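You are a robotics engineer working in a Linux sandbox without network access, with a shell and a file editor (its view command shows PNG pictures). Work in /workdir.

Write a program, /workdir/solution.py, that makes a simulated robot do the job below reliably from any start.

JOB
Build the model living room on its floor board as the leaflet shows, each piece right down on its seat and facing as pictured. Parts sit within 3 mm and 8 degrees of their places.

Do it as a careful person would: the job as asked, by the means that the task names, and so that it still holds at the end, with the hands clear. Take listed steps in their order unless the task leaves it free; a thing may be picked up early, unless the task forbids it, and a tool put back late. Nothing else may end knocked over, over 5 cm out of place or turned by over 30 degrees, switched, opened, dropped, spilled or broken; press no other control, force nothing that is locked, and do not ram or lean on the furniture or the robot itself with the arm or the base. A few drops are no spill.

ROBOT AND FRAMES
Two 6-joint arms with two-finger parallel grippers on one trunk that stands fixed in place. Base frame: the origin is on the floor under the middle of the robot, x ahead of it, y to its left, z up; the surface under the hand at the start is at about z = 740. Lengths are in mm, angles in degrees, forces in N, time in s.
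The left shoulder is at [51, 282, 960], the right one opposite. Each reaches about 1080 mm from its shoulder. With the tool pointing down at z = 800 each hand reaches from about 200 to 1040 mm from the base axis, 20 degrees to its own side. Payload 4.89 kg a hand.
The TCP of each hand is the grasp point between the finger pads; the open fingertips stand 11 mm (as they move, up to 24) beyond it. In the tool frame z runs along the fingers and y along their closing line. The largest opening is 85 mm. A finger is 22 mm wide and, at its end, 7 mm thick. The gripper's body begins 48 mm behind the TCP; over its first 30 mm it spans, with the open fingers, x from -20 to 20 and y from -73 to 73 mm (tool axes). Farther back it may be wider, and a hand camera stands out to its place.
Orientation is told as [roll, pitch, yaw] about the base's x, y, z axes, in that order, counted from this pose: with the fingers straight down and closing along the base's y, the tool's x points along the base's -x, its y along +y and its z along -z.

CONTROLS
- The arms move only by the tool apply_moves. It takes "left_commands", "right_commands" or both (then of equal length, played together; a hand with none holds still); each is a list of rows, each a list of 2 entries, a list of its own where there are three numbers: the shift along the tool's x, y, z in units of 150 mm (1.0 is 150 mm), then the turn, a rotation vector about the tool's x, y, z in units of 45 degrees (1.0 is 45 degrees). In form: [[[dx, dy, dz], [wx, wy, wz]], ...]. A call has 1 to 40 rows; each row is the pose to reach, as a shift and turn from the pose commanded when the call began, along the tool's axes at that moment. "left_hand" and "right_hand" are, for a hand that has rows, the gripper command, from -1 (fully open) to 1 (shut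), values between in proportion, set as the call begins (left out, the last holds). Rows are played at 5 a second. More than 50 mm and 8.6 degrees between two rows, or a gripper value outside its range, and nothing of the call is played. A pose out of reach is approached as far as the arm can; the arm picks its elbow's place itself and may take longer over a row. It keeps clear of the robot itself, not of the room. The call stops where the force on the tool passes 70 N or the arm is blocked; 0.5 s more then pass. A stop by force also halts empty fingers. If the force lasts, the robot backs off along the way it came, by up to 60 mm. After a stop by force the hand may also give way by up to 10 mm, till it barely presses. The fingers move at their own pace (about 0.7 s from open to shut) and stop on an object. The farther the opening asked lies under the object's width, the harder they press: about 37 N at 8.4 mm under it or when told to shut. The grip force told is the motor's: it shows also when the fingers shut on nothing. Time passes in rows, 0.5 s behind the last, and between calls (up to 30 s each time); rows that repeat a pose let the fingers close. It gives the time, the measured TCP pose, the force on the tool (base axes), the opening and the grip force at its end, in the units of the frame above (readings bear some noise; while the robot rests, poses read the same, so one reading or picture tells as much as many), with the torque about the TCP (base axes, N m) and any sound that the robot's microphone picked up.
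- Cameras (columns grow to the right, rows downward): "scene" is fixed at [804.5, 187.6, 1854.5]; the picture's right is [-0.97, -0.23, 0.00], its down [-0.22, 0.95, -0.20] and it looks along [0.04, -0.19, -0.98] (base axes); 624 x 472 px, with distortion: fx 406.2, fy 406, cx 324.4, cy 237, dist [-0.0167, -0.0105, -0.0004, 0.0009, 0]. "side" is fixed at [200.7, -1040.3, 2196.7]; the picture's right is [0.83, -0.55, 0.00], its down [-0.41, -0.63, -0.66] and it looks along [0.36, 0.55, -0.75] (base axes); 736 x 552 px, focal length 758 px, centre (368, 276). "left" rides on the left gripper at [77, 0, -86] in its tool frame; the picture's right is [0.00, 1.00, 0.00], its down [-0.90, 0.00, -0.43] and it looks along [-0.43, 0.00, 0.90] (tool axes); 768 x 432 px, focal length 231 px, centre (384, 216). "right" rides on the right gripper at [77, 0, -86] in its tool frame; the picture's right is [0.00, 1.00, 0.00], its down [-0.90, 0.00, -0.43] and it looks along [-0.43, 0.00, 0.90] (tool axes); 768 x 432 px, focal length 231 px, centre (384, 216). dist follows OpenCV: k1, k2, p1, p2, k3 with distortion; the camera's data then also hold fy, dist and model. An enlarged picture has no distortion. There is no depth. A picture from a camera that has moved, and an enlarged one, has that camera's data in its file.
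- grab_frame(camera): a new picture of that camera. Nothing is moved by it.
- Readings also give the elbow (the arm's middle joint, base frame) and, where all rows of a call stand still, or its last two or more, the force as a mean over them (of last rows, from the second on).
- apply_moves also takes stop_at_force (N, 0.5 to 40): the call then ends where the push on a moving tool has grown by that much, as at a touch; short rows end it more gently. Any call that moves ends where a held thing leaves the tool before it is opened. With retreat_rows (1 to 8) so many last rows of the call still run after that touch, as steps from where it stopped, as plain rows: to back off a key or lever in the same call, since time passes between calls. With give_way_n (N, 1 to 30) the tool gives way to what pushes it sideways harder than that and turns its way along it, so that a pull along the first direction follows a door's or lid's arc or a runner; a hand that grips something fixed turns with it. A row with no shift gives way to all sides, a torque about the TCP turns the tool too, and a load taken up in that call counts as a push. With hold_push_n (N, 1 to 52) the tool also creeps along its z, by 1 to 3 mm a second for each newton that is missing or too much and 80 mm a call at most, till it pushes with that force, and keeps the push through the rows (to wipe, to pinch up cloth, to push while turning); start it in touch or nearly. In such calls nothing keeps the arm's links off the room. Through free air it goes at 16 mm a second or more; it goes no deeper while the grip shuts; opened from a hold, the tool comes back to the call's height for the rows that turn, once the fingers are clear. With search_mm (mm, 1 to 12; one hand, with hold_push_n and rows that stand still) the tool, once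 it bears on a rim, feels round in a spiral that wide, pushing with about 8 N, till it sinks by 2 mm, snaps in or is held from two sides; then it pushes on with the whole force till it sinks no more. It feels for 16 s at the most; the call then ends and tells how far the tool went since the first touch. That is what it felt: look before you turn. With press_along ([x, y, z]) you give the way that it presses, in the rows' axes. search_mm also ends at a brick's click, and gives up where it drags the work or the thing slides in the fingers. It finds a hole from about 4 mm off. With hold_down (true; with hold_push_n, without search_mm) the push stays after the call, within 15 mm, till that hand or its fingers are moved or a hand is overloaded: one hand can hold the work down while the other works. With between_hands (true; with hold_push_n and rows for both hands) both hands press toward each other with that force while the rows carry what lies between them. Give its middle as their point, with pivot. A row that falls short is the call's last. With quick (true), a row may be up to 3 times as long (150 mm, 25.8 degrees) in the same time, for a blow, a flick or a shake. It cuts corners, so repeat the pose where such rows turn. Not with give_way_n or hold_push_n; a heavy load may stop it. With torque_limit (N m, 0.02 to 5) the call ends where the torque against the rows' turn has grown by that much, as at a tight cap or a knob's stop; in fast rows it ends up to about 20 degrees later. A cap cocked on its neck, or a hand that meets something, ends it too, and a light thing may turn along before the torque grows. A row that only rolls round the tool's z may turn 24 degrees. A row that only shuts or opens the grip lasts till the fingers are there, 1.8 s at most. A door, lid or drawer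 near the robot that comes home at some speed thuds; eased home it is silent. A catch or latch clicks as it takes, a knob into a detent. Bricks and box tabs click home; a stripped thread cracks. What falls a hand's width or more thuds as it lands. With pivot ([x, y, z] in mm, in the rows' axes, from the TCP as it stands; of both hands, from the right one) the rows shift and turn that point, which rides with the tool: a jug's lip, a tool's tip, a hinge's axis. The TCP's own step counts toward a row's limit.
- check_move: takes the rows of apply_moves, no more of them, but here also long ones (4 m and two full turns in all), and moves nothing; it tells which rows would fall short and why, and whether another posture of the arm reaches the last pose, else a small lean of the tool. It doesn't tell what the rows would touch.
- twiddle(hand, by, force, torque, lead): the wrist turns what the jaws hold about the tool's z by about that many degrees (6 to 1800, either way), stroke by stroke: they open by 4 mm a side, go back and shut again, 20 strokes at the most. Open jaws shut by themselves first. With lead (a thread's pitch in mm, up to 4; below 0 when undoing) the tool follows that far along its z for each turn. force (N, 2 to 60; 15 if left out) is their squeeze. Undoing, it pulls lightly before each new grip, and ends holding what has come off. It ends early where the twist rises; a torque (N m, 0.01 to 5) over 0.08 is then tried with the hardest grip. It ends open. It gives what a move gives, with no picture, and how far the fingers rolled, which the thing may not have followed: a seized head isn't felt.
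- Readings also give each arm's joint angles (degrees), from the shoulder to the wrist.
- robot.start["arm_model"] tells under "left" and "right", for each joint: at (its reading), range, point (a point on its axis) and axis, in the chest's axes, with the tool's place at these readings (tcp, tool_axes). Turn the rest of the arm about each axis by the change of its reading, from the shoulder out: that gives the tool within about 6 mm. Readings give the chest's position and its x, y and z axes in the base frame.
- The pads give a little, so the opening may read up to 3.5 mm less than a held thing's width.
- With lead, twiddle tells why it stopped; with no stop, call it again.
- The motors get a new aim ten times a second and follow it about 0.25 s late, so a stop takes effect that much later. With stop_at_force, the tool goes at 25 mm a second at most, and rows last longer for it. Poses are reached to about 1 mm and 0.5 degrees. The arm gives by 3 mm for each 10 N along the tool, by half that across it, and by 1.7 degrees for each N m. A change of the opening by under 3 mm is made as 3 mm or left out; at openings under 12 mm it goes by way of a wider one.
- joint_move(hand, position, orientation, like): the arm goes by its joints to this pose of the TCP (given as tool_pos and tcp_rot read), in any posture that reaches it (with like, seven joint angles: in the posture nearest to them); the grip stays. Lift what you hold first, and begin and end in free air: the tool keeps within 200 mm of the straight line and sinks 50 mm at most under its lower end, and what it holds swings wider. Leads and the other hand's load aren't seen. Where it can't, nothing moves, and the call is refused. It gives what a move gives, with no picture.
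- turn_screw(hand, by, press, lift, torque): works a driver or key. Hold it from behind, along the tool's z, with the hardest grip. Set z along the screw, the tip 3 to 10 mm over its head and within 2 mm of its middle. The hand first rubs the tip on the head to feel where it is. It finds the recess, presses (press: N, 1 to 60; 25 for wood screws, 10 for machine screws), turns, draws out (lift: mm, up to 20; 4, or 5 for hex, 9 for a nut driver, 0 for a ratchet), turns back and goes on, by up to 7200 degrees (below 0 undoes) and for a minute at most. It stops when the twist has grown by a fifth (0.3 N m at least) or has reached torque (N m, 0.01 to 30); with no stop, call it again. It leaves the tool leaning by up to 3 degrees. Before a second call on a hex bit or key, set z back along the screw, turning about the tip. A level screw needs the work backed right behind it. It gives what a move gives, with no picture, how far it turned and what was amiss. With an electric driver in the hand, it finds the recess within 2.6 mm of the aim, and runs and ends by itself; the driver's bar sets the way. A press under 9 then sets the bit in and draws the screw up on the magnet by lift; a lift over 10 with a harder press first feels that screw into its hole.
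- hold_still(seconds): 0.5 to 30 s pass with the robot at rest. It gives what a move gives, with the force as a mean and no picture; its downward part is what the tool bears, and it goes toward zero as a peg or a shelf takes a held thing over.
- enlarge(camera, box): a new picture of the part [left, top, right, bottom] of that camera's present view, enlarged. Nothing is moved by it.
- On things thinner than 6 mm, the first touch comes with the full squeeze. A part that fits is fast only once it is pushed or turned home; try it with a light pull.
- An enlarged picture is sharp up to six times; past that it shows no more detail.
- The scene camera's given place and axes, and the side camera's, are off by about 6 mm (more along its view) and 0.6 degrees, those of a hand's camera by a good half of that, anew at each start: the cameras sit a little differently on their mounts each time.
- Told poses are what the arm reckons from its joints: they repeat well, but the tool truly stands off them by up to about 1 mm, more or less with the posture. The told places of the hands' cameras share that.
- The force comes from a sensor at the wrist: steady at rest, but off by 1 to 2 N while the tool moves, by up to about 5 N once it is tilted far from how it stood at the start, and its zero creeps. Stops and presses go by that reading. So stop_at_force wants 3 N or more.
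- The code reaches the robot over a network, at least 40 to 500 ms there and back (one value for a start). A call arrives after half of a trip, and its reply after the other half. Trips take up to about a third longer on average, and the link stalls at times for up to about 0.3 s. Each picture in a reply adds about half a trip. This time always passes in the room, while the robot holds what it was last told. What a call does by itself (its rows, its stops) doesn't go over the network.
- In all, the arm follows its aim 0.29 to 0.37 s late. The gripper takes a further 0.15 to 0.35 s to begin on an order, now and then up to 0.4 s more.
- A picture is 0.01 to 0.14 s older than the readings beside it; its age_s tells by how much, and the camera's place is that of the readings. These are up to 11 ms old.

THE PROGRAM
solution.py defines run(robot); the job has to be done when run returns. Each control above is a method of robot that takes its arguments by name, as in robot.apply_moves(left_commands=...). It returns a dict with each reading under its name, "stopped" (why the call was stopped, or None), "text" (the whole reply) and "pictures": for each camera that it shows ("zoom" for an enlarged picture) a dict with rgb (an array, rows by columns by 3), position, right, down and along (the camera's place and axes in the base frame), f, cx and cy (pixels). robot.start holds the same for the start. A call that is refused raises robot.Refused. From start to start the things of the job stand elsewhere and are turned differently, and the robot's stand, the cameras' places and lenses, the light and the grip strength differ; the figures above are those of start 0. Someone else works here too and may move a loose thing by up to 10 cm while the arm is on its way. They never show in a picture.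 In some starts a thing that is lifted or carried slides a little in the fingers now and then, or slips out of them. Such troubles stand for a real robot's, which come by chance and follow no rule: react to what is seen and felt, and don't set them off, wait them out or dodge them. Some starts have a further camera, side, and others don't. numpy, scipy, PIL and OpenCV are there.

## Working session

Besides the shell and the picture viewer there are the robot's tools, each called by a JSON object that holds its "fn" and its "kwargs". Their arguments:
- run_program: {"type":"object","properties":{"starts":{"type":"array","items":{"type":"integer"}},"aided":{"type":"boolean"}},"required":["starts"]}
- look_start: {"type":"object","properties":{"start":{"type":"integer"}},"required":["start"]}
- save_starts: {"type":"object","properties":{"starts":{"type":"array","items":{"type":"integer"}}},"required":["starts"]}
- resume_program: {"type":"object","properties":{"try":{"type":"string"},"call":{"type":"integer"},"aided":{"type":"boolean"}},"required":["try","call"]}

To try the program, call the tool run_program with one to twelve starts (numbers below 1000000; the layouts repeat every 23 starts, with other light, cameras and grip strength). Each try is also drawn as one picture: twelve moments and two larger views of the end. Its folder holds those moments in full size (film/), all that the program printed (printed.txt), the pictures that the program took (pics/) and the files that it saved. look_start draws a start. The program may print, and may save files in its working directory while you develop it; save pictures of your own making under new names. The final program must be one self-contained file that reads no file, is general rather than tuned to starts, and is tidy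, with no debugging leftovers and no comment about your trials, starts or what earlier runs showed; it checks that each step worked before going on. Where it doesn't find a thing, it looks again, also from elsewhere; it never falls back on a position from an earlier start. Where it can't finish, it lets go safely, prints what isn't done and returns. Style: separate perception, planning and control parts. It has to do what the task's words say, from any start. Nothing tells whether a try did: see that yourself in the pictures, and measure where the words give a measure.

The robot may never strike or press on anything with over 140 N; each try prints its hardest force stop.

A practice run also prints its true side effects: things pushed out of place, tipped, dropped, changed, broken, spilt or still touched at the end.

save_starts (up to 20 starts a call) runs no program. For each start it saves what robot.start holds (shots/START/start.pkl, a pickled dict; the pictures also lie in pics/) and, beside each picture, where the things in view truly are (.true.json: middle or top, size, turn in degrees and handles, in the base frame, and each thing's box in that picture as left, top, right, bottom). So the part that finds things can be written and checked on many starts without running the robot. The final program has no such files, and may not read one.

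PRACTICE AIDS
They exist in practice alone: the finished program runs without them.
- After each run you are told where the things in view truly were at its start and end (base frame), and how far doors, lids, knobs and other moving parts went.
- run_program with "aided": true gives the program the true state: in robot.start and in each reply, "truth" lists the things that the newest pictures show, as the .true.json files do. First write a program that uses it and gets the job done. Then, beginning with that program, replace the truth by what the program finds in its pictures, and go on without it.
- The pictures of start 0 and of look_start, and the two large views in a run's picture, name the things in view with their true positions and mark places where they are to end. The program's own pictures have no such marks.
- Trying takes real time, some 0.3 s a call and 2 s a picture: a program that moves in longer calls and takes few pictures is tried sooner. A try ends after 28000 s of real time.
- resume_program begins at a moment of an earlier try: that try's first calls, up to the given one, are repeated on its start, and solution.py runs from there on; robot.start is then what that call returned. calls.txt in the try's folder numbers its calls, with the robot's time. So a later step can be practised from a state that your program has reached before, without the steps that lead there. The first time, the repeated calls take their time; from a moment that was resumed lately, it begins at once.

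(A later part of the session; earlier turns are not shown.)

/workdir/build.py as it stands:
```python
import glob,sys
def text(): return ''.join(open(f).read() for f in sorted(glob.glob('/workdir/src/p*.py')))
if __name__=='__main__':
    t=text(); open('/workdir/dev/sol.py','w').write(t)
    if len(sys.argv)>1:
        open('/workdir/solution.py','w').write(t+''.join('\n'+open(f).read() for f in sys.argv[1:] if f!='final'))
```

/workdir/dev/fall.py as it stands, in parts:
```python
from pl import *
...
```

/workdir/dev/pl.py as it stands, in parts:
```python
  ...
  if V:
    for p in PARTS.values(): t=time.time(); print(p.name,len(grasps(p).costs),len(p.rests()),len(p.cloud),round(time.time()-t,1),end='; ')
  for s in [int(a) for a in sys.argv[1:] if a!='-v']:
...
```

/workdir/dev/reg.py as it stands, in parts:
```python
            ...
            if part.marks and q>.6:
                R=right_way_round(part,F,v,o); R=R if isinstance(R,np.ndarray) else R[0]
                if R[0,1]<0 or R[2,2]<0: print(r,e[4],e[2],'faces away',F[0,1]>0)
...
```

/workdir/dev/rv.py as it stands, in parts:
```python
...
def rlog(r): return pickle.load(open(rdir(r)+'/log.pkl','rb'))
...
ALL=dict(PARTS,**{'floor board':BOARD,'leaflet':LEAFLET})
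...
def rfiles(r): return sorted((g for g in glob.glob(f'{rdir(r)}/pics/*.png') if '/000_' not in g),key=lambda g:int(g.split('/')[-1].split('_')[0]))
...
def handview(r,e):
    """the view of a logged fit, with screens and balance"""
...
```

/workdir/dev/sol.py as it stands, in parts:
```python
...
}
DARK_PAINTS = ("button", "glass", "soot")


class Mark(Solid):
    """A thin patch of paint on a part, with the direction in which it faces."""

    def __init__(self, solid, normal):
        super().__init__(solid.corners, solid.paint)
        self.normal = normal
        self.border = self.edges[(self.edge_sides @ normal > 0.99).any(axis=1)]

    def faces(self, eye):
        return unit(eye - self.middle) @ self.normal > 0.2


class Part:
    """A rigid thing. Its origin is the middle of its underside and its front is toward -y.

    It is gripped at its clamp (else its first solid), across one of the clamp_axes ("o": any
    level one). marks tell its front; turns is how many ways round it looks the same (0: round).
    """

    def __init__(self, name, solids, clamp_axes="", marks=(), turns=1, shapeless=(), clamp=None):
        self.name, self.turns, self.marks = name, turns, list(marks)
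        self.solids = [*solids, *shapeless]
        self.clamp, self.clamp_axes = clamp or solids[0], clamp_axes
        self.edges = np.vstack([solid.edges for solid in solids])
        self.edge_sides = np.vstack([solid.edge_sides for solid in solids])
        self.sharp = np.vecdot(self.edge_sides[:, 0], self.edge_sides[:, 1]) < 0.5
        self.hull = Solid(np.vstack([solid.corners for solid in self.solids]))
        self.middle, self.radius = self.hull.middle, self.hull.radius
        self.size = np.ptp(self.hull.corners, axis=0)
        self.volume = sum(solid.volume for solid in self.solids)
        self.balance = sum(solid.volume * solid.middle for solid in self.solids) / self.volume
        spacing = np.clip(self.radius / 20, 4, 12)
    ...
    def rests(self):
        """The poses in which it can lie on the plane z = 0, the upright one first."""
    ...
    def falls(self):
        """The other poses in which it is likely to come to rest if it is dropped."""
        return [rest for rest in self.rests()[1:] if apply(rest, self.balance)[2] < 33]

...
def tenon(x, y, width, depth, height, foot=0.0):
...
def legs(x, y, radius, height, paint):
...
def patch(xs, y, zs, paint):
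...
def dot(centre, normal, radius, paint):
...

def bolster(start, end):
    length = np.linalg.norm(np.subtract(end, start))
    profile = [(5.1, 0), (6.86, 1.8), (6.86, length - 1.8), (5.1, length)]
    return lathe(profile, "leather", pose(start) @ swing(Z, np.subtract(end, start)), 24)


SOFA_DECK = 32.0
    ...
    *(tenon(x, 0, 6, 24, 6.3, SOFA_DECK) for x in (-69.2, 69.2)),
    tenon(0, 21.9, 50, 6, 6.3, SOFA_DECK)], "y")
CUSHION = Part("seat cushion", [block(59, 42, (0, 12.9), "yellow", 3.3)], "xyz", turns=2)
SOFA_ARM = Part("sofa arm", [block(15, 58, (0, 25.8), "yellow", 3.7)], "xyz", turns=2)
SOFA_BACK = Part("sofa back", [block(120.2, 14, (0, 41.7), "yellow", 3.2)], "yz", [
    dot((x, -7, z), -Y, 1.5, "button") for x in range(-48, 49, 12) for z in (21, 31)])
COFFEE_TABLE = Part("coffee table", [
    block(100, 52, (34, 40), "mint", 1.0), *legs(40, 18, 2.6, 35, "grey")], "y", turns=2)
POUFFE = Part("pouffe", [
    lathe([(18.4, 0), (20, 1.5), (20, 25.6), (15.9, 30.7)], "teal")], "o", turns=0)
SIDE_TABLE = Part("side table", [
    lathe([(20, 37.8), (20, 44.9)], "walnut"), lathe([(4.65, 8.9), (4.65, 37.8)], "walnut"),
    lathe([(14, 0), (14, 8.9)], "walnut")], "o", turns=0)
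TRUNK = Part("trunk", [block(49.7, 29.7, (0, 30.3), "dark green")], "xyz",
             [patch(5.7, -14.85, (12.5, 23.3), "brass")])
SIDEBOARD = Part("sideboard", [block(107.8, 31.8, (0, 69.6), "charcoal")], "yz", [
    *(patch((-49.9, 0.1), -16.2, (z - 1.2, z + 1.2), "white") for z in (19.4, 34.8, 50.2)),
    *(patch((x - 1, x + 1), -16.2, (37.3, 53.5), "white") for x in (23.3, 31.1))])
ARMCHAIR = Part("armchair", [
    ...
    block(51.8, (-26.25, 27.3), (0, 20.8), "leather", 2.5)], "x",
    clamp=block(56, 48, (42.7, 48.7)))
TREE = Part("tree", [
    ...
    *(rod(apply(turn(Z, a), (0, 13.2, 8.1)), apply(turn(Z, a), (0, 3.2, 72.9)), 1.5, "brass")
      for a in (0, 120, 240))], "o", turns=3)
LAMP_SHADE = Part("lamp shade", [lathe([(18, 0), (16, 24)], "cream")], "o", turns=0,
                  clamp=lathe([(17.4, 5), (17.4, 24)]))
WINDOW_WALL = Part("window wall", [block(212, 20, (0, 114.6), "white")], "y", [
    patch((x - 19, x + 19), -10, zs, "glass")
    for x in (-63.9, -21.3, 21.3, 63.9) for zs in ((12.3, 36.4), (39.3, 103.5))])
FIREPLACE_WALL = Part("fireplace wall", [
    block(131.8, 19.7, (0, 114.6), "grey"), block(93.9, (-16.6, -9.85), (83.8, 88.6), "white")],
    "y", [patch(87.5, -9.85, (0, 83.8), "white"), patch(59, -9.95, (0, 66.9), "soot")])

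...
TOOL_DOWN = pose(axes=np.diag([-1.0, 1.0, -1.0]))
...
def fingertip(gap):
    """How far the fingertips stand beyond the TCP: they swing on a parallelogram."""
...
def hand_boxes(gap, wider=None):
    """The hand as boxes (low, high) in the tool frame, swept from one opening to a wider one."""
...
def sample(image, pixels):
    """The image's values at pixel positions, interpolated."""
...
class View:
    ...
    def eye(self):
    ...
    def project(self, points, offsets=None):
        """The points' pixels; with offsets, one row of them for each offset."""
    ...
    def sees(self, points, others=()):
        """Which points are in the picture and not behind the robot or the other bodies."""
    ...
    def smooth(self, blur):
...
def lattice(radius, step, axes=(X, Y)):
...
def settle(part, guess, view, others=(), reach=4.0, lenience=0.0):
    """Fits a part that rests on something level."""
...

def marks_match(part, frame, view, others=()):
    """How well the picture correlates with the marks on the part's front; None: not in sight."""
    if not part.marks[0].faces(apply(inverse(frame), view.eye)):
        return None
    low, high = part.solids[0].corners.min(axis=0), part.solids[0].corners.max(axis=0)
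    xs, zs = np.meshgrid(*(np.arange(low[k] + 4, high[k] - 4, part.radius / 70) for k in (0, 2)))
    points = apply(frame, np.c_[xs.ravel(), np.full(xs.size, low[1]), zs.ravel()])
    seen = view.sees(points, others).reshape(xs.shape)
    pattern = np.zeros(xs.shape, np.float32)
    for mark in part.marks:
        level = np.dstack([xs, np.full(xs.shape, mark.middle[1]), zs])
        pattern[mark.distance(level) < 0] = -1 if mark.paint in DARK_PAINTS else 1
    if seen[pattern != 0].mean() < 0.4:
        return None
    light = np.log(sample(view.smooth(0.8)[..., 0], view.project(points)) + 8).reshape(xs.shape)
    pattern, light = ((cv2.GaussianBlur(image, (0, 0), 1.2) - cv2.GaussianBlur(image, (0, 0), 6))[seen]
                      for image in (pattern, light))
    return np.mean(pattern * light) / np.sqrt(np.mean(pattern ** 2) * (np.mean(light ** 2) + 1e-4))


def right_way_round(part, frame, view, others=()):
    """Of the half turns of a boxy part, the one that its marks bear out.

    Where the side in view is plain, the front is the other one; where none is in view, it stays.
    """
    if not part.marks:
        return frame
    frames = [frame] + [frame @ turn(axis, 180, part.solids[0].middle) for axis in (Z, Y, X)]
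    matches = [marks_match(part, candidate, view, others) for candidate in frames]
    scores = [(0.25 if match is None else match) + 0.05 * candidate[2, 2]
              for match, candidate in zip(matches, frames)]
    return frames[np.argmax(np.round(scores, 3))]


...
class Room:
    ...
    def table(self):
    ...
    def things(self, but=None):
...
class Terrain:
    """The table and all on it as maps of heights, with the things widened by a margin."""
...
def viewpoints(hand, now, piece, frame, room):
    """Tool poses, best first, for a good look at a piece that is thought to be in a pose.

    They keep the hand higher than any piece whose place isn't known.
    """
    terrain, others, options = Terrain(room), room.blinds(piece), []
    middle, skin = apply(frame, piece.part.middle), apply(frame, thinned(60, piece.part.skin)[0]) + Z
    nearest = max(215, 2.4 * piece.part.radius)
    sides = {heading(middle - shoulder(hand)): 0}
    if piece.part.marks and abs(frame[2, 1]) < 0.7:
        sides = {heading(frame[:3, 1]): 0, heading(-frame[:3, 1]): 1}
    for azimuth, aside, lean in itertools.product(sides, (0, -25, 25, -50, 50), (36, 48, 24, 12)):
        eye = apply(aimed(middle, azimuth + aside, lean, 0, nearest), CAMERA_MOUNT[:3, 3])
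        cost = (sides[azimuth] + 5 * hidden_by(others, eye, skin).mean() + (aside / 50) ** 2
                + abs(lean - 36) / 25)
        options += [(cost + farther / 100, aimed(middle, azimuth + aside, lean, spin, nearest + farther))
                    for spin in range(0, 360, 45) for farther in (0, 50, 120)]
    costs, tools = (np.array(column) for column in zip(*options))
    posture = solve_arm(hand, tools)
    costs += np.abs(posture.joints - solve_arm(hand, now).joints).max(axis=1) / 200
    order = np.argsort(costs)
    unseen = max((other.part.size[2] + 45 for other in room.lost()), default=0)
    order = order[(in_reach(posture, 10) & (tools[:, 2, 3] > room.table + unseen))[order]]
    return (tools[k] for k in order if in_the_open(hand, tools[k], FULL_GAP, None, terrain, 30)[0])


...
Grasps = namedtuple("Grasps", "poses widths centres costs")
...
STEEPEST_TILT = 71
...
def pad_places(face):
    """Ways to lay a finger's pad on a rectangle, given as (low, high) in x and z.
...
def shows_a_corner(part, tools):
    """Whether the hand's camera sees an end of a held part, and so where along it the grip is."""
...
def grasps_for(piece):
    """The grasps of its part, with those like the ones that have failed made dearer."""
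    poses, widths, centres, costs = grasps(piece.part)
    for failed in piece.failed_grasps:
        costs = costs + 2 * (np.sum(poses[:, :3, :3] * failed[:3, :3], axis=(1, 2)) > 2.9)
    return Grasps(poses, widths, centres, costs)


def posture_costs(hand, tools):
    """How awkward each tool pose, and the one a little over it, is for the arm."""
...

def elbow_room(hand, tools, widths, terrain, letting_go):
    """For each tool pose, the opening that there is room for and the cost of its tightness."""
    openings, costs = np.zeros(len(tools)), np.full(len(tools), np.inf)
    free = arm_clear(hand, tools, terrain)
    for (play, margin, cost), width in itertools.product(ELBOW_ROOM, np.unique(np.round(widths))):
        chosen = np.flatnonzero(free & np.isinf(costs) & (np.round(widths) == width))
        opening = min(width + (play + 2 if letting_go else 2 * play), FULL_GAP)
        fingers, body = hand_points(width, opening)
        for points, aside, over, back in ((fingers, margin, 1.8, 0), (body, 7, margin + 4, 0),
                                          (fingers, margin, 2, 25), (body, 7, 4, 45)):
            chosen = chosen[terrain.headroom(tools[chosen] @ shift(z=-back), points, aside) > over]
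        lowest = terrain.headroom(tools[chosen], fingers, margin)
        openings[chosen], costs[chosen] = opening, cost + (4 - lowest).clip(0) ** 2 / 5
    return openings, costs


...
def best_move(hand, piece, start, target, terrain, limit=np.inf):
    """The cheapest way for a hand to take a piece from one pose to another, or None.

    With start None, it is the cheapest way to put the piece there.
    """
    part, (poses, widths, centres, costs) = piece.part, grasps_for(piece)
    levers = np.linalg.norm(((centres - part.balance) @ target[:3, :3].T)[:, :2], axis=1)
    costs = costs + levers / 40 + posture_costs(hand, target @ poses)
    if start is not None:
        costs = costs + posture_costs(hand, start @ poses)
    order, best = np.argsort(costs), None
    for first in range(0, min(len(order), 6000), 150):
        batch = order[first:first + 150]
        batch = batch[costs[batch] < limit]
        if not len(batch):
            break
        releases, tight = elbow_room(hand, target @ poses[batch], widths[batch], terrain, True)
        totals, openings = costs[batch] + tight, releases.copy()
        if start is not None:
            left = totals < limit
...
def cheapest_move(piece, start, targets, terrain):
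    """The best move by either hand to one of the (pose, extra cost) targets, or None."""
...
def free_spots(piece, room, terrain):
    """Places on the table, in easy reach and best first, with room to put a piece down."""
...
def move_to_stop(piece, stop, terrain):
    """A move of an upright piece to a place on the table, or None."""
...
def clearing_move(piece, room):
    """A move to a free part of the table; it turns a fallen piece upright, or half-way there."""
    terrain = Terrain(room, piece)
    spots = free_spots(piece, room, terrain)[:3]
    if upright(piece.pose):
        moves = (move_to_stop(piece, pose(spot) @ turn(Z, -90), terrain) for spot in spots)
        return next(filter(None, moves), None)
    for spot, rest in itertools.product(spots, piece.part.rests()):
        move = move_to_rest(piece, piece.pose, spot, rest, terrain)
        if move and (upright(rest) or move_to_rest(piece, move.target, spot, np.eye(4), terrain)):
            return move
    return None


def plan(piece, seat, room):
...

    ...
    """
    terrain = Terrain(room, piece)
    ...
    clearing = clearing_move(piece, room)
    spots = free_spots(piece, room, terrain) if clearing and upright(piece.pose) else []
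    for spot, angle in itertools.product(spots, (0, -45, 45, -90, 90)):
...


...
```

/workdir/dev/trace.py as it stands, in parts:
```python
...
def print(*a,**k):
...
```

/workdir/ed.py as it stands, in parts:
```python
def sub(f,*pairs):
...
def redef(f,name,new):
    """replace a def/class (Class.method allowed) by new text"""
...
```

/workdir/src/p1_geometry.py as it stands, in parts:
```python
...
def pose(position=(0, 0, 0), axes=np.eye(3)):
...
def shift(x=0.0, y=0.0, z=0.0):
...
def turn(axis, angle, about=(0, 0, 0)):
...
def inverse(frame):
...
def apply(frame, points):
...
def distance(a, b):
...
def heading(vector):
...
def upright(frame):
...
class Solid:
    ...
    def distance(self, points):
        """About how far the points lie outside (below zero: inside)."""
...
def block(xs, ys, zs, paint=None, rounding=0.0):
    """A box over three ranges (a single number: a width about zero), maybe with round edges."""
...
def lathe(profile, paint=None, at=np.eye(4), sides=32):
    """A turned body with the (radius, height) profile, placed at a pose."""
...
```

```bash
cd /workdir && cp -r src tmp/src_v2 && cat > tmp/e1.py <<'EOF'
from ed import *
sub('p2','''DARK_PAINTS = ("button", "glass", "soot")
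''','',
'''    """A thin patch of paint on a part, with the direction in which it faces."""

    def __init__(self, solid, normal):
        super().__init__(solid.corners, solid.paint)
        self.normal = normal
''','''    """A patch on a part that is darker or lighter than the rest, and the way that it faces."""

    def __init__(self, solid, normal):
        super().__init__(solid.corners, solid.paint)
        self.normal, self.contrast = normal, 1 if solid.paint in ("white", "brass") else -1
''',
'''    It is gripped at its clamp (else its first solid), across one of the clamp_axes ("o": any
    level one). marks tell its front; turns is how many ways round it looks the same (0: round).
    """

    def __init__(self, name, solids, clamp_axes="", marks=(), turns=1, shapeless=(), clamp=None):
        self.name, self.turns, self.marks = name, turns, list(marks)
        self.solids = [*solids, *shapeless]
        self.clamp, self.clamp_axes = clamp or solids[0], clamp_axes
''','''    It is gripped at its clamp (else its first solid), across one of the axes ("o": any level
    one); once it has fallen over, also at the (solid, axes) of its spare clamps. marks tell its
    front and underside; turns is how many ways round it looks the same (0: it is round).
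    """

    def __init__(self, name, solids, axes="", marks=(), turns=1, shapeless=(), clamp=None,
                 spare_clamps=()):
        self.name, self.turns, self.marks = name, turns, list(marks)
        self.solids = [*solids, *shapeless]
        self.clamps = [(clamp or solids[0], axes), *spare_clamps]
        self.marked_sides = [side for side in (-Y, -Z) if any(m.normal @ side for m in marks)]
''',
'''def bolster(start, end):''','''def socket(width, depth, paint):
    return Mark(block(width, depth, (-0.15, 0), paint), -Z)


def bolster(start, end):''',
'''    tenon(0, 21.9, 50, 6, 6.3, SOFA_DECK)], "y")
CUSHION = Part("seat cushion", [block(59, 42, (0, 12.9), "yellow", 3.3)], "xyz", turns=2)
SOFA_ARM = Part("sofa arm", [block(15, 58, (0, 25.8), "yellow", 3.7)], "xyz", turns=2)
SOFA_BACK = Part("sofa back", [block(120.2, 14, (0, 41.7), "yellow", 3.2)], "yz", [
    dot((x, -7, z), -Y, 1.5, "button") for x in range(-48, 49, 12) for z in (21, 31)])
COFFEE_TABLE = Part("coffee table", [
    block(100, 52, (34, 40), "mint", 1.0), *legs(40, 18, 2.6, 35, "grey")], "y", turns=2)
POUFFE = Part("pouffe", [
    lathe([(18.4, 0), (20, 1.5), (20, 25.6), (15.9, 30.7)], "teal")], "o", turns=0)
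SIDE_TABLE = Part("side table", [
    lathe([(20, 37.8), (20, 44.9)], "walnut"), lathe([(4.65, 8.9), (4.65, 37.8)], "walnut"),
    lathe([(14, 0), (14, 8.9)], "walnut")], "o", turns=0)
TRUNK = Part("trunk", [block(49.7, 29.7, (0, 30.3), "dark green")], "xyz",
             [patch(5.7, -14.85, (12.5, 23.3), "brass")])
''','''    tenon(0, 21.9, 50, 6, 6.3, SOFA_DECK)], "yz")
CUSHION = Part("seat cushion", [block(59, 42, (0, 12.9), "yellow", 3.3)], "xyz",
               [socket(24.6, 16.6, "button")], turns=2)
SOFA_ARM = Part("sofa arm", [block(15, 58, (0, 25.8), "yellow", 3.7)], "xyz",
                [socket(6.6, 24.6, "button")], turns=2)
SOFA_BACK = Part("sofa back", [block(120.2, 14, (0, 41.7), "yellow", 3.2)], "yz", [
    *(dot((x, -7, z), -Y, 1.5, "button") for x in range(-48, 49, 12) for z in (21, 31)),
    socket(50.6, 6.6, "button")])
COFFEE_TABLE = Part("coffee table", [
    block(100, 52, (34, 40), "mint", 1.0), *legs(40, 18, 2.6, 35, "grey")], "yz", turns=2,
    spare_clamps=[(block((x - 1, x + 1), 41.2, (4, 34)), "y") for x in (-40, 40)])
POUFFE = Part("pouffe", [lathe([(18.4, 0), (20, 1.5), (20, 25.6), (15.9, 30.7)], "teal")], "o",
              [dot(0 * Z, -Z, 4.1, "teal")], turns=0)
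SIDE_TABLE = Part("side table", [
    lathe([(20, 37.8), (20, 44.9)], "walnut"), lathe([(4.65, 8.9), (4.65, 37.8)], "walnut"),
    lathe([(14, 0), (14, 8.9)], "walnut")], "o", turns=0,
    spare_clamps=[(lathe([(14, 0), (14, 8.9)]), "o")])
TRUNK = Part("trunk", [block(49.7, 29.7, (0, 30.3), "dark green")], "xyz",
             [patch(5.7, -14.85, (12.5, 23.3), "brass"), socket(20.4, 10.4, "dark green")])
''',
'''for x in (23.3, 31.1))])''','''for x in (23.3, 31.1)),
    socket(36, 12, "charcoal")])''',
'''    clamp=block(56, 48, (42.7, 48.7)))''','''    clamp=block(56, 48, (42.7, 48.7)),
    spare_clamps=[(block(51.8, (-26.25, 27.3), (2, 19)), "xy"),
                  *((block((x - 3, x + 3), 48, (0, 52.6)), "z") for x in (-21.15, 21.15))])''',
'''      for a in (0, 120, 240))], "o", turns=3)
LAMP_SHADE = Part("lamp shade", [lathe([(18, 0), (16, 24)], "cream")], "o", turns=0,
                  clamp=lathe([(17.4, 5), (17.4, 24)]))
WINDOW_WALL = Part("window wall", [block(212, 20, (0, 114.6), "white")], "y", [
    patch((x - 19, x + 19), -10, zs, "glass")
    for x in (-63.9, -21.3, 21.3, 63.9) for zs in ((12.3, 36.4), (39.3, 103.5))])
''','''      for a in (0, 120, 240))], "o", turns=3, spare_clamps=[(lathe([(17, 0), (17, 9.1)]), "o")])
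LAMP_SHADE = Part("lamp shade", [lathe([(18, 0), (16, 24)], "cream")], "o",
                  [dot(0 * Z, -Z, 3.8, "cream")], turns=0, clamp=lathe([(17.4, 5), (17.4, 24)]))
WINDOW_WALL = Part("window wall", [block(212, 20, (0, 114.6), "white")], "y", [
    *(patch((x - 19, x + 19), -10, zs, "glass")
      for x in (-63.9, -21.3, 21.3, 63.9) for zs in ((12.3, 36.4), (39.3, 103.5))),
    socket(60, 8, "white")])
''',
'''patch(59, -9.95, (0, 66.9), "soot")])''','''patch(59, -9.95, (0, 66.9), "soot"),
          socket(40, 8, "grey")])''',
'''        """The other poses in which it is likely to come to rest if it is dropped."""
        return [rest for rest in self.rests()[1:] if apply(rest, self.balance)[2] < 33]''',
'''        """The poses in which it is likely to come to rest if it is dropped."""
        return [rest for rest in self.rests() if upright(rest) or apply(rest, self.balance)[2] < 33]''')
redef('p5','grasps','''
def grasps_across(clamp, axis):
    """The ways to grip a solid across one of its axes, as a list of Grasps."""
    bases = {"x": [turn(Z, 90)], "y": [np.eye(4)], "z": [turn(X, 90)],
             "o": [turn(Z, angle) for angle in range(0, 180, 20)]}[axis]
    corners = apply(inverse(bases[0]), clamp.corners)
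    near, far = corners[:, 1].min(), corners[:, 1].max()
    face = corners[corners[:, 1] > far - 0.3][:, ::2]
    places = pad_places(np.array([face.min(axis=0), face.max(axis=0)]))
    tips, centres = (np.insert(places[:, k:k + 2], 1, (near + far) / 2, axis=1) for k in (1, 3))
    tilted = {tilt: turn(Y, tilt) @ TOOL_DOWN for tilt in set(places[:, 0])}
    poses = np.array([tilted[tilt] for tilt in places[:, 0]])
    poses[:, :3, 3] = tips - fingertip(far - near) * poses[:, :3, 2]
    return [Grasps(base @ poses @ turn(Z, flip), np.full(len(poses), far - near),
                   apply(base, centres), places[:, 5]) for base in bases for flip in (0, 180)]


@functools.cache
def grasps(part, fallen):
    """All ways to grip a part, as tool poses in its frame."""
    found = [some for clamp, axes in part.clamps[:None if fallen else 1]
             for axis in axes if fallen or axis != "z" for some in grasps_across(clamp, axis)]
    poses, widths, centres, costs = (np.concatenate(column) for column in zip(*found))
    return Grasps(poses, widths, centres, costs + 2 * ~shows_a_corner(part, poses))
''')
sub('p5','grasps(piece.part)','grasps(piece.part, not upright(piece.pose))',
'''def elbow_room(hand''','''def over_the_table(tools, widths, terrain):
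    """A quick test of which tool poses keep the hand off the table."""
    clear = np.zeros(len(tools), bool)
    for width in np.unique(widths):
        boxes, chosen = hand_boxes(width), tools[widths == width, 2]
        lowest = (chosen[:, :3] @ boxes.mean(axis=1).T
                  - np.abs(chosen[:, :3]) @ np.ptp(boxes, axis=1).T / 2).min(axis=1)
        clear[widths == width] = chosen[:, 3] + lowest > terrain.table + 1.8
    return clear


def elbow_room(hand''',
'''    costs = costs + levers / 40 + posture_costs(hand, target @ poses)
    if start is not None:
        costs = costs + posture_costs(hand, start @ poses)
    order, best = np.argsort(costs), None
''','''    costs, order = costs + levers / 40, np.arange(len(poses))
    for frame in [target] if start is None else [target, start]:
        order = order[poses[order, :3, 2] @ frame[2, :3] < -np.cos(np.radians(STEEPEST_TILT))]
        order = order[over_the_table(frame @ poses[order], widths[order], terrain)]
        costs[order] += posture_costs(hand, frame @ poses[order])
    order, best = order[np.argsort(costs[order])], None
''',
'''    terrain = Terrain(room, piece)
    ideal, direct =''','''    if not upright(piece.pose):
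        return clearing_move(piece, room), False
    terrain = Terrain(room, piece)
    ideal, direct =''',
'''    spots = free_spots(piece, room, terrain) if clearing and upright(piece.pose) else []''',
'''    spots = free_spots(piece, room, terrain) if clearing else []''',
'''    if piece.part.marks and abs(frame[2, 1]) < 0.7:
        sides = {heading(frame[:3, 1]): 0, heading(-frame[:3, 1]): 1}
''','''    for normal in reversed(piece.part.marked_sides):
        if abs(frame[2, :3] @ normal) < 0.7:
            sides = {heading(-frame[:3, :3] @ normal): 0, heading(frame[:3, :3] @ normal): 1}
''')
redef('p4a','marks_match','''
def marks_match(part, side, frame, view, others=()):
    """How well the picture correlates with the marks on one side; None: they aren't in sight."""
    marks, body = [mark for mark in part.marks if mark.normal @ side], part.solids[0]
    if not marks[0].faces(apply(inverse(frame), view.eye)):
        return None
    grid = body.middle + lattice(part.radius, part.radius / 70, np.eye(3)[side == 0])
    grid = grid.reshape(round(len(grid) ** 0.5), -1, 3)
    pattern = np.zeros(grid.shape[:2], np.float32)
    for mark in marks:
        points = grid + side * ((mark.middle - body.middle) @ side)
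        pattern[mark.distance(points) < 0] = mark.contrast
    points, seen = apply(frame, points), body.distance(grid) < -4
    seen[seen] = view.sees(points[seen], others)
    if seen[pattern != 0].mean() < 0.4:
        return None

    def detail(image):
        fine, coarse = (cv2.GaussianBlur(image * seen, (0, 0), blur)[seen]
                        / cv2.GaussianBlur(np.float32(seen), (0, 0), blur)[seen] for blur in (1.2, 9))
        return fine - coarse

    light = detail(np.log(sample(view.smooth(0.8)[..., 0], view.project(points)) + 8))
    pattern = detail(pattern)
    return np.mean(pattern * light) / np.sqrt(np.mean(pattern ** 2) * (np.mean(light ** 2) + 1e-4))
''')
redef('p4a','right_way_round','''
def right_way_round(part, frame, view, others=()):
    """Of the half turns of a boxy part, the one that its marks bear out.

    Where the side in view is plain, the marks are on another; where none is in view, it stays.
    """
    def evidence(candidate):
        matches = [marks_match(part, side, candidate, view, others) for side in part.marked_sides]
        return sum(match - 0.25 for match in matches if match is not None) + 0.1 * upright(candidate)

    flips = [frame @ turn(axis, 180, part.solids[0].middle) for axis in (Z, Y, X) if part.marks]
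    return max([frame, *flips], key=lambda other: evidence(other) + 0.05 * (other is frame))
''')
EOF
PYTHONPATH=. python3 tmp/e1.py; python3 build.py; cd dev; sed -i 's/len(grasps(p).costs)/len(grasps(p,False).costs)/' pl.py; (timeout 560 python3 fall.py coffee "sofa b" cushion > ../tmp/f1.txt 2>&1 &) ; timeout 560 python3 fall.py "side t" "lamp st" armchair; sleep 100; cat ../tmp/f1.txt; cat rv.py reg.py
```

```text
side table up[1.  0.1 0.2] h18: | w40c2 | w40c2 | w40c2 | w40c2 2s
side table up[-0.  0. -1.] h18: | w28c4 w40c2 | w28c6 w40c2 | X | w28c4 w40c2 5s
lamp stand up[ 1.   0.1 -0.1] h15: | X | X | X | X 21s
lamp stand up[-0.  0. -1.] h73: | X | X | X | X 23s
armchair up[1. 0. 0.] h27: | w54c3 | w54c4 | w54c7 | w54c3 6s
armchair up[-1.  0.  0.] h27: | w54c7 | w54c3 | w54c3 | w54c4 1s
armchair up[ 0. -1.  0.] h24: | w56c2 | w56c2 | w56c3 | w56c7 2s
armchair up[0. 1. 0.] h30: | w56c2 | w56c9 | w56c2 | w56c2 2s
armchair up[-0.  0. -1.] h28: | w54c3 w54c4 | w54c3 w54c4 | w54c3 w54c4 | w54c3 w54c4 9s
coffee table up[1.  0.  0.2] h49: | w52c2 | w52c2 | w52c3 | w52c2 5s
coffee table up[0.  1.  0.2] h26: | w6c4 w52c2 | w6c3 w52c2 | w6c3 w52c2 | w6c4 w52c2 16s
coffee table up[-0.  0. -1.] h5: | w41c3 w52c2 | X | X | w41c3 w52c2 14s
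sofa base up[0.  0.9 0.4] h28: | w11c6 w58c2 | w11c5 w58c2 | w11c5 w58c3 | w11c5 w58c2 71s
sofa base up[ 0.  -0.9  0.4] h28: | w11c4 w58c3 | w11c4 w58c2 | w11c4 w58c2 | w11c4 w58c3 23s
sofa base up[1. 0. 0.] h77: | w58c2 | w58c4 | w58c0 w58c2 | w58c2 8s
from dv import *
import glob,json
def rdir(r): return '/workdir/runs/%03d_start%s'%(int(r.split('_')[0]),r.split('_')[1])
def rlog(r): return pickle.load(open(rdir(r)+'/log.pkl','rb'))
def rpic(r,n):
    f=sorted((g for g in glob.glob(f'{rdir(r)}/pics/*.png') if '/000_' not in g),key=lambda g:int(g.split('/')[-1].split('_')[0]))[n-1]; j=json.load(open(f[:-4]+'.json'))
    j['rgb']=np.array(Image.open(f).convert('RGB')); j['file']=f; return j
def rview(r,n,log=None):
    log=log or rlog(r); es=[e for e in log if e[0]=='fit' and e[4]==n]; p=rpic(r,n)
    return View(p,es[-1][5] if es else told_pose(p)),es
ALL=dict(PARTS,**{'floor board':BOARD,'leaflet':LEAFLET})
def rroom(e):
    room=Room(); L=list(e[6]['things'])
    for t in [room.board,room.leaflet]+room.pieces:
        for i,(n,F) in enumerate(L):
            if n==t.part.name: t.pose=L.pop(i)[1]; break
    return room
if __name__=='__main__':
    ims=[]; crop='-c' in sys.argv; raw='-r' in sys.argv; logs={}
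    for a in sys.argv[1:]:
        if a[0]=='-': continue
        if ':' in a: r,a=a.split(':')
        if r not in logs: logs[r]=rlog(r)
        v,es=rview(r,int(a),logs[r]); es=[e for e in es if e[1]!='board'] or es
        ims.append(overlay(v,[] if raw else [(ALL[e[2]],e[3]) for e in es[-1:]],crop=crop and not raw and bool(es),sp=2.5))
    n=len(ims); cols=1 if n==1 else 2 if n<5 else 3; w={1:1000,2:640,3:480}[cols]
    sheet(ims,cols,w,w*9//16)
import functools
@functools.cache
def rfiles(r): return sorted((g for g in glob.glob(f'{rdir(r)}/pics/*.png') if '/000_' not in g),key=lambda g:int(g.split('/')[-1].split('_')[0]))
def overview(r,n=1,L=None):
    L=L or rlog(r); whole=rpic(r,n); tiles=[]
    for k in range(n+1,n+14):
        p=rpic(r,k)
        if 'zoom' not in p['file'] or np.linalg.norm(np.subtract(p['position'],whole['position']))>1: break
        tiles.append(p)
    es=[e for e in L if e[0]=='fit' and e[1] in('search','near') and e[2]!='floor board' and np.linalg.norm(e[5][:3,3]-whole['position'])<80 and e[4]>=n]
    v=View(mosaic(whole,tiles,2.5),told_pose(whole)); room=rroom(es[0]); v.balance((Room() if n==1 else room).bare_table(v)); v.camera=es[0][5]
    return v,room
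def handview(r,e):
    """the view of a logged fit, with screens and balance"""
    room=rroom(e); p=rpic(r,e[4]); tool,gap=min(e[6]['arms'].values(),key=lambda a:distance(a[0],e[5])); sc=[(hand_solids(round(gap)),tool)]
    v=View(p,e[5],sc)
    if 'zoom' not in p['file']: v.balance(room.bare_table(v)); return v,room
    w=View(rpic(r,e[4]-1),e[5],sc); w.balance(room.bare_table(w))
    grid=(lattice(0.45,0.05)[:,:2]+0.5)*v.size; iw=(grid-v.centre)*w.focal/v.focal+w.centre
    v.rgb*=np.median((sample(w.rgb,iw)+1)/(sample(v.rgb,grid)+1),axis=0); return v,room
def piece_of(room,e,F): return min((t for t in room.things() if t.part.name==e[2]),key=lambda t:distance(t.pose,F))
from rv import *
import collections
S=collections.defaultdict(list)
for r in sys.argv[1:]:
    L=rlog(r)
    for e in L:
        if e[0]!='fit' or e[1]=='search' or e[5][2,3]>1500 or e[4]>260: continue
        v,room=handview(r,e); part=ALL[e[2]]; g=e[6].get('guess',e[3]); pc=piece_of(room,e,g); o=room.blinds(pc)
        if e[1]=='near':
            s=find_near(part,g,v,o); q=s.quality; F=s.pose
            if part.marks and q>.6:
                R=right_way_round(part,F,v,o); R=R if isinstance(R,np.ndarray) else R[0]
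                if R[0,1]<0 or R[2,2]<0: print(r,e[4],e[2],'faces away',F[0,1]>0)
        if e[1]=='held': f=find_held(part,g,e[6]['pinch'],v,o); q,F=f.support,f.pose
        if e[1]=='board': f=fit_part(BOARD,room.board.pose,[v],(.7,.7,.7,.01,.01,.01),reach=2.5,others=o); q,F=(f.support if f.seen>150 else np.nan),f.pose
        if e[1]=='seat': g=pc.pose; f=refit(part,g,v,(1,1,1.5,1.5,1.5,2),others=o); q,F=f.support,f.pose
        S[e[1]].append(q)
        if q<.62 or e[1] in('held','seat') and (np.linalg.norm(apply(F,part.middle)-apply(g,part.middle))>2.2 or angle_between(F,nearest_like(part,g,F))>2.2): print(r,e[1],e[4],e[2],f'{q:.2f} d{np.linalg.norm(apply(F,part.middle)-apply(g,part.middle)):.1f} a{angle_between(F,g):.1f}')
for k,x in S.items(): print(k,len(x),np.nanpercentile(x,[2,10,50]))
```

```bash
cd /workdir && cat > tmp/e1.py <<'EOF'
from ed import *
redef('p5','grasps_for','''
def grasps_for(piece):
    """The grasps of its part, with those like the ones that have failed made dearer."""
    poses, widths, centres, costs = grasps(piece.part, not upright(piece.pose))
    if piece.part.clamps[0][1] == "o" and abs(piece.pose[2, 2]) < 0.9:
        rolled = turn(Z, heading(piece.pose[2]))
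        poses, centres = rolled @ poses, apply(rolled, centres)
    for failed in piece.failed_grasps:
        costs = costs + 2 * (np.sum(poses[:, :3, :3] * failed[:3, :3], axis=(1, 2)) > 2.9)
    return Grasps(poses, widths, centres, costs)
''')
redef('p5','move_to_rest','''
def move_to_rest(piece, start, spot, rest, terrain):
    likes = [rest] if upright(rest) else piece.part.likes(rest, 90)
    targets = [(pose(spot) @ turn(Z, angle) @ like, 0) for angle in range(0, 360, 60) for like in likes]
    return cheapest_move(piece, start, targets, terrain)
''')
redef('p5','clearing_move','''
def clearing_move(piece, room):
    """A move to a free part of the table; it turns a fallen piece upright, or half-way there."""
    terrain = Terrain(room, piece)
    spots = free_spots(piece, room, terrain)[:3]
    if upright(piece.pose):
        moves = (move_to_stop(piece, pose(spot) @ turn(Z, -90), terrain) for spot in spots)
        return next(filter(None, moves), None)
    any_move = None
    for spot, rest in itertools.product(spots[:2], piece.part.rests()):
        move = move_to_rest(piece, piece.pose, spot, rest, terrain)
        if move and (upright(rest) or move_to_rest(piece, move.target, spot, np.eye(4), terrain)):
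            return move
        any_move = any_move or move
    return any_move
''')
EOF
PYTHONPATH=. python3 tmp/e1.py; python3 build.py; cd dev; tail -n +7 ../tmp/f1.txt; pkill -f fall.py; (timeout 560 python3 fall.py "side t" "lamp st" cushion coffee > ../tmp/f1.txt 2>&1 &) ; cat > mk.py <<'EOF'
from rv import *
import collections
S=collections.defaultdict(list)
for r in sys.argv[1:]:
    L=rlog(r); last=None
    for e in L:
        if e[0]!='fit': continue
        first=last!=('near',e[2]); last=(e[1],e[2])
        if e[1]!='near' or not first or e[5][2,3]>1500: continue
        part=ALL[e[2]]
        if not part.marks or 'zoom' not in rfiles(r)[e[4]-1]: continue
        v,room=handview(r,e); F=e[3]; o=[(t.part.solids,shift(z=-1.5)@t.pose) for t in room.things() if not(t.part is part and distance(t.pose,F)<30)]
        if settle(part,F,v,o,2,.7).quality<.55 or not upright(F): continue
        if F[0,1]<0: F=F@turn(Z,180)
        for k,G in (('true',F),('flip',F@turn(Y,180,part.solids[0].middle))):
            for s in part.marked_sides:
                m=marks_match(part,s,G,v,o)
                if m is not None: S[part.name,k,'front' if s[1] else 'under'].append(m)
        R=right_way_round(part,F,v,o)
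        if R is not F: print('WRONG',r,e[4],e[2])
for k,x in sorted(S.items()): print(*k,len(x),np.round(np.percentile(x,[0,50,100]),2))
EOF
timeout 500 python3 mk.py 12_27 12_31 12_35 12_49 12_67 12_47 11_24 11_29 11_32 11_44;  cat ../tmp/f1.txt
```

```text
WRONG 12_49 147 sideboard
WRONG 12_67 140 sideboard
WRONG 11_44 134 sideboard
fireplace wall flip front 19 [0.27 0.29 0.3 ]
fireplace wall flip under 19 [-0.05  0.05  0.1 ]
fireplace wall true front 19 [0.94 0.96 0.96]
lamp shade flip under 10 [-0.04  0.    0.06]
pouffe flip under 16 [-0.15 -0.13 -0.09]
seat cushion flip under 33 [-0.13 -0.02  0.05]
sideboard flip front 13 [-0.    0.    0.02]
sideboard flip under 15 [-0.15 -0.06 -0.01]
sideboard true front 13 [0.01 0.96 0.97]
sofa arm flip under 21 [-0.05 -0.02  0.06]
sofa back flip front 16 [0.17 0.19 0.23]
sofa back flip under 16 [-0.11 -0.08 -0.03]
sofa back true front 16 [0.41 0.43 0.48]
trunk flip front 9 [0.38 0.39 0.4 ]
trunk flip under 10 [-0.1  -0.04 -0.01]
trunk true front 9 [0.96 0.96 0.97]
window wall flip front 22 [0.34 0.38 0.42]
window wall flip under 22 [-0.08  0.    0.13]
window wall true front 22 [0.39 0.44 0.51]
coffee table up[1.  0.  0.2] h49: | w52c2 | w52c2 | w52c3 | w52c2 5s
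coffee table up[0.  1.  0.2] h26: | w6c3 w52c2 | w6c3 w52c2 | w6c3 w52c2 | w6c3 w52c2 17s
coffee table up[-0.  0. -1.] h5: | w41c3 w52c2 | w41c3 w52c2 | w41c4 w52c2 | w41c3 w52c2 12s
```

```bash
cd /workdir; ls; wc -l src/*; cat tmp/f1.txt | tail -40; ps aux | grep python | head
```

```text
build.py
dev
ed.py
mont.py
pics
runs
shots
solution.py
src
start0
tmp
util.py
   189 src/p1_geometry.py
   262 src/p2_kit.py
   109 src/p3_robot.py
   459 src/p4a_view.py
   252 src/p4b_room.py
   505 src/p5_planning.py
   376 src/p6_control.py
    95 src/p7_job.py
  2247 total
coffee table up[1.  0.  0.2] h49: | w52c2 | w52c2 | w52c3 | w52c2 5s
coffee table up[0.  1.  0.2] h26: | w6c3 w52c2 | w6c3 w52c2 | w6c3 w52c2 | w6c3 w52c2 17s
coffee table up[-0.  0. -1.] h5: | w41c3 w52c2 | w41c3 w52c2 | w41c4 w52c2 | w41c3 w52c2 12s
agent     3950  0.0  0.0   7696  3248 ?        S    12:38   0:00 timeout 560 python3 fall.py side t lamp st cushion coffee
agent     3977  0.0  0.0   4320  2656 ?        S    12:39   0:00 grep python
```

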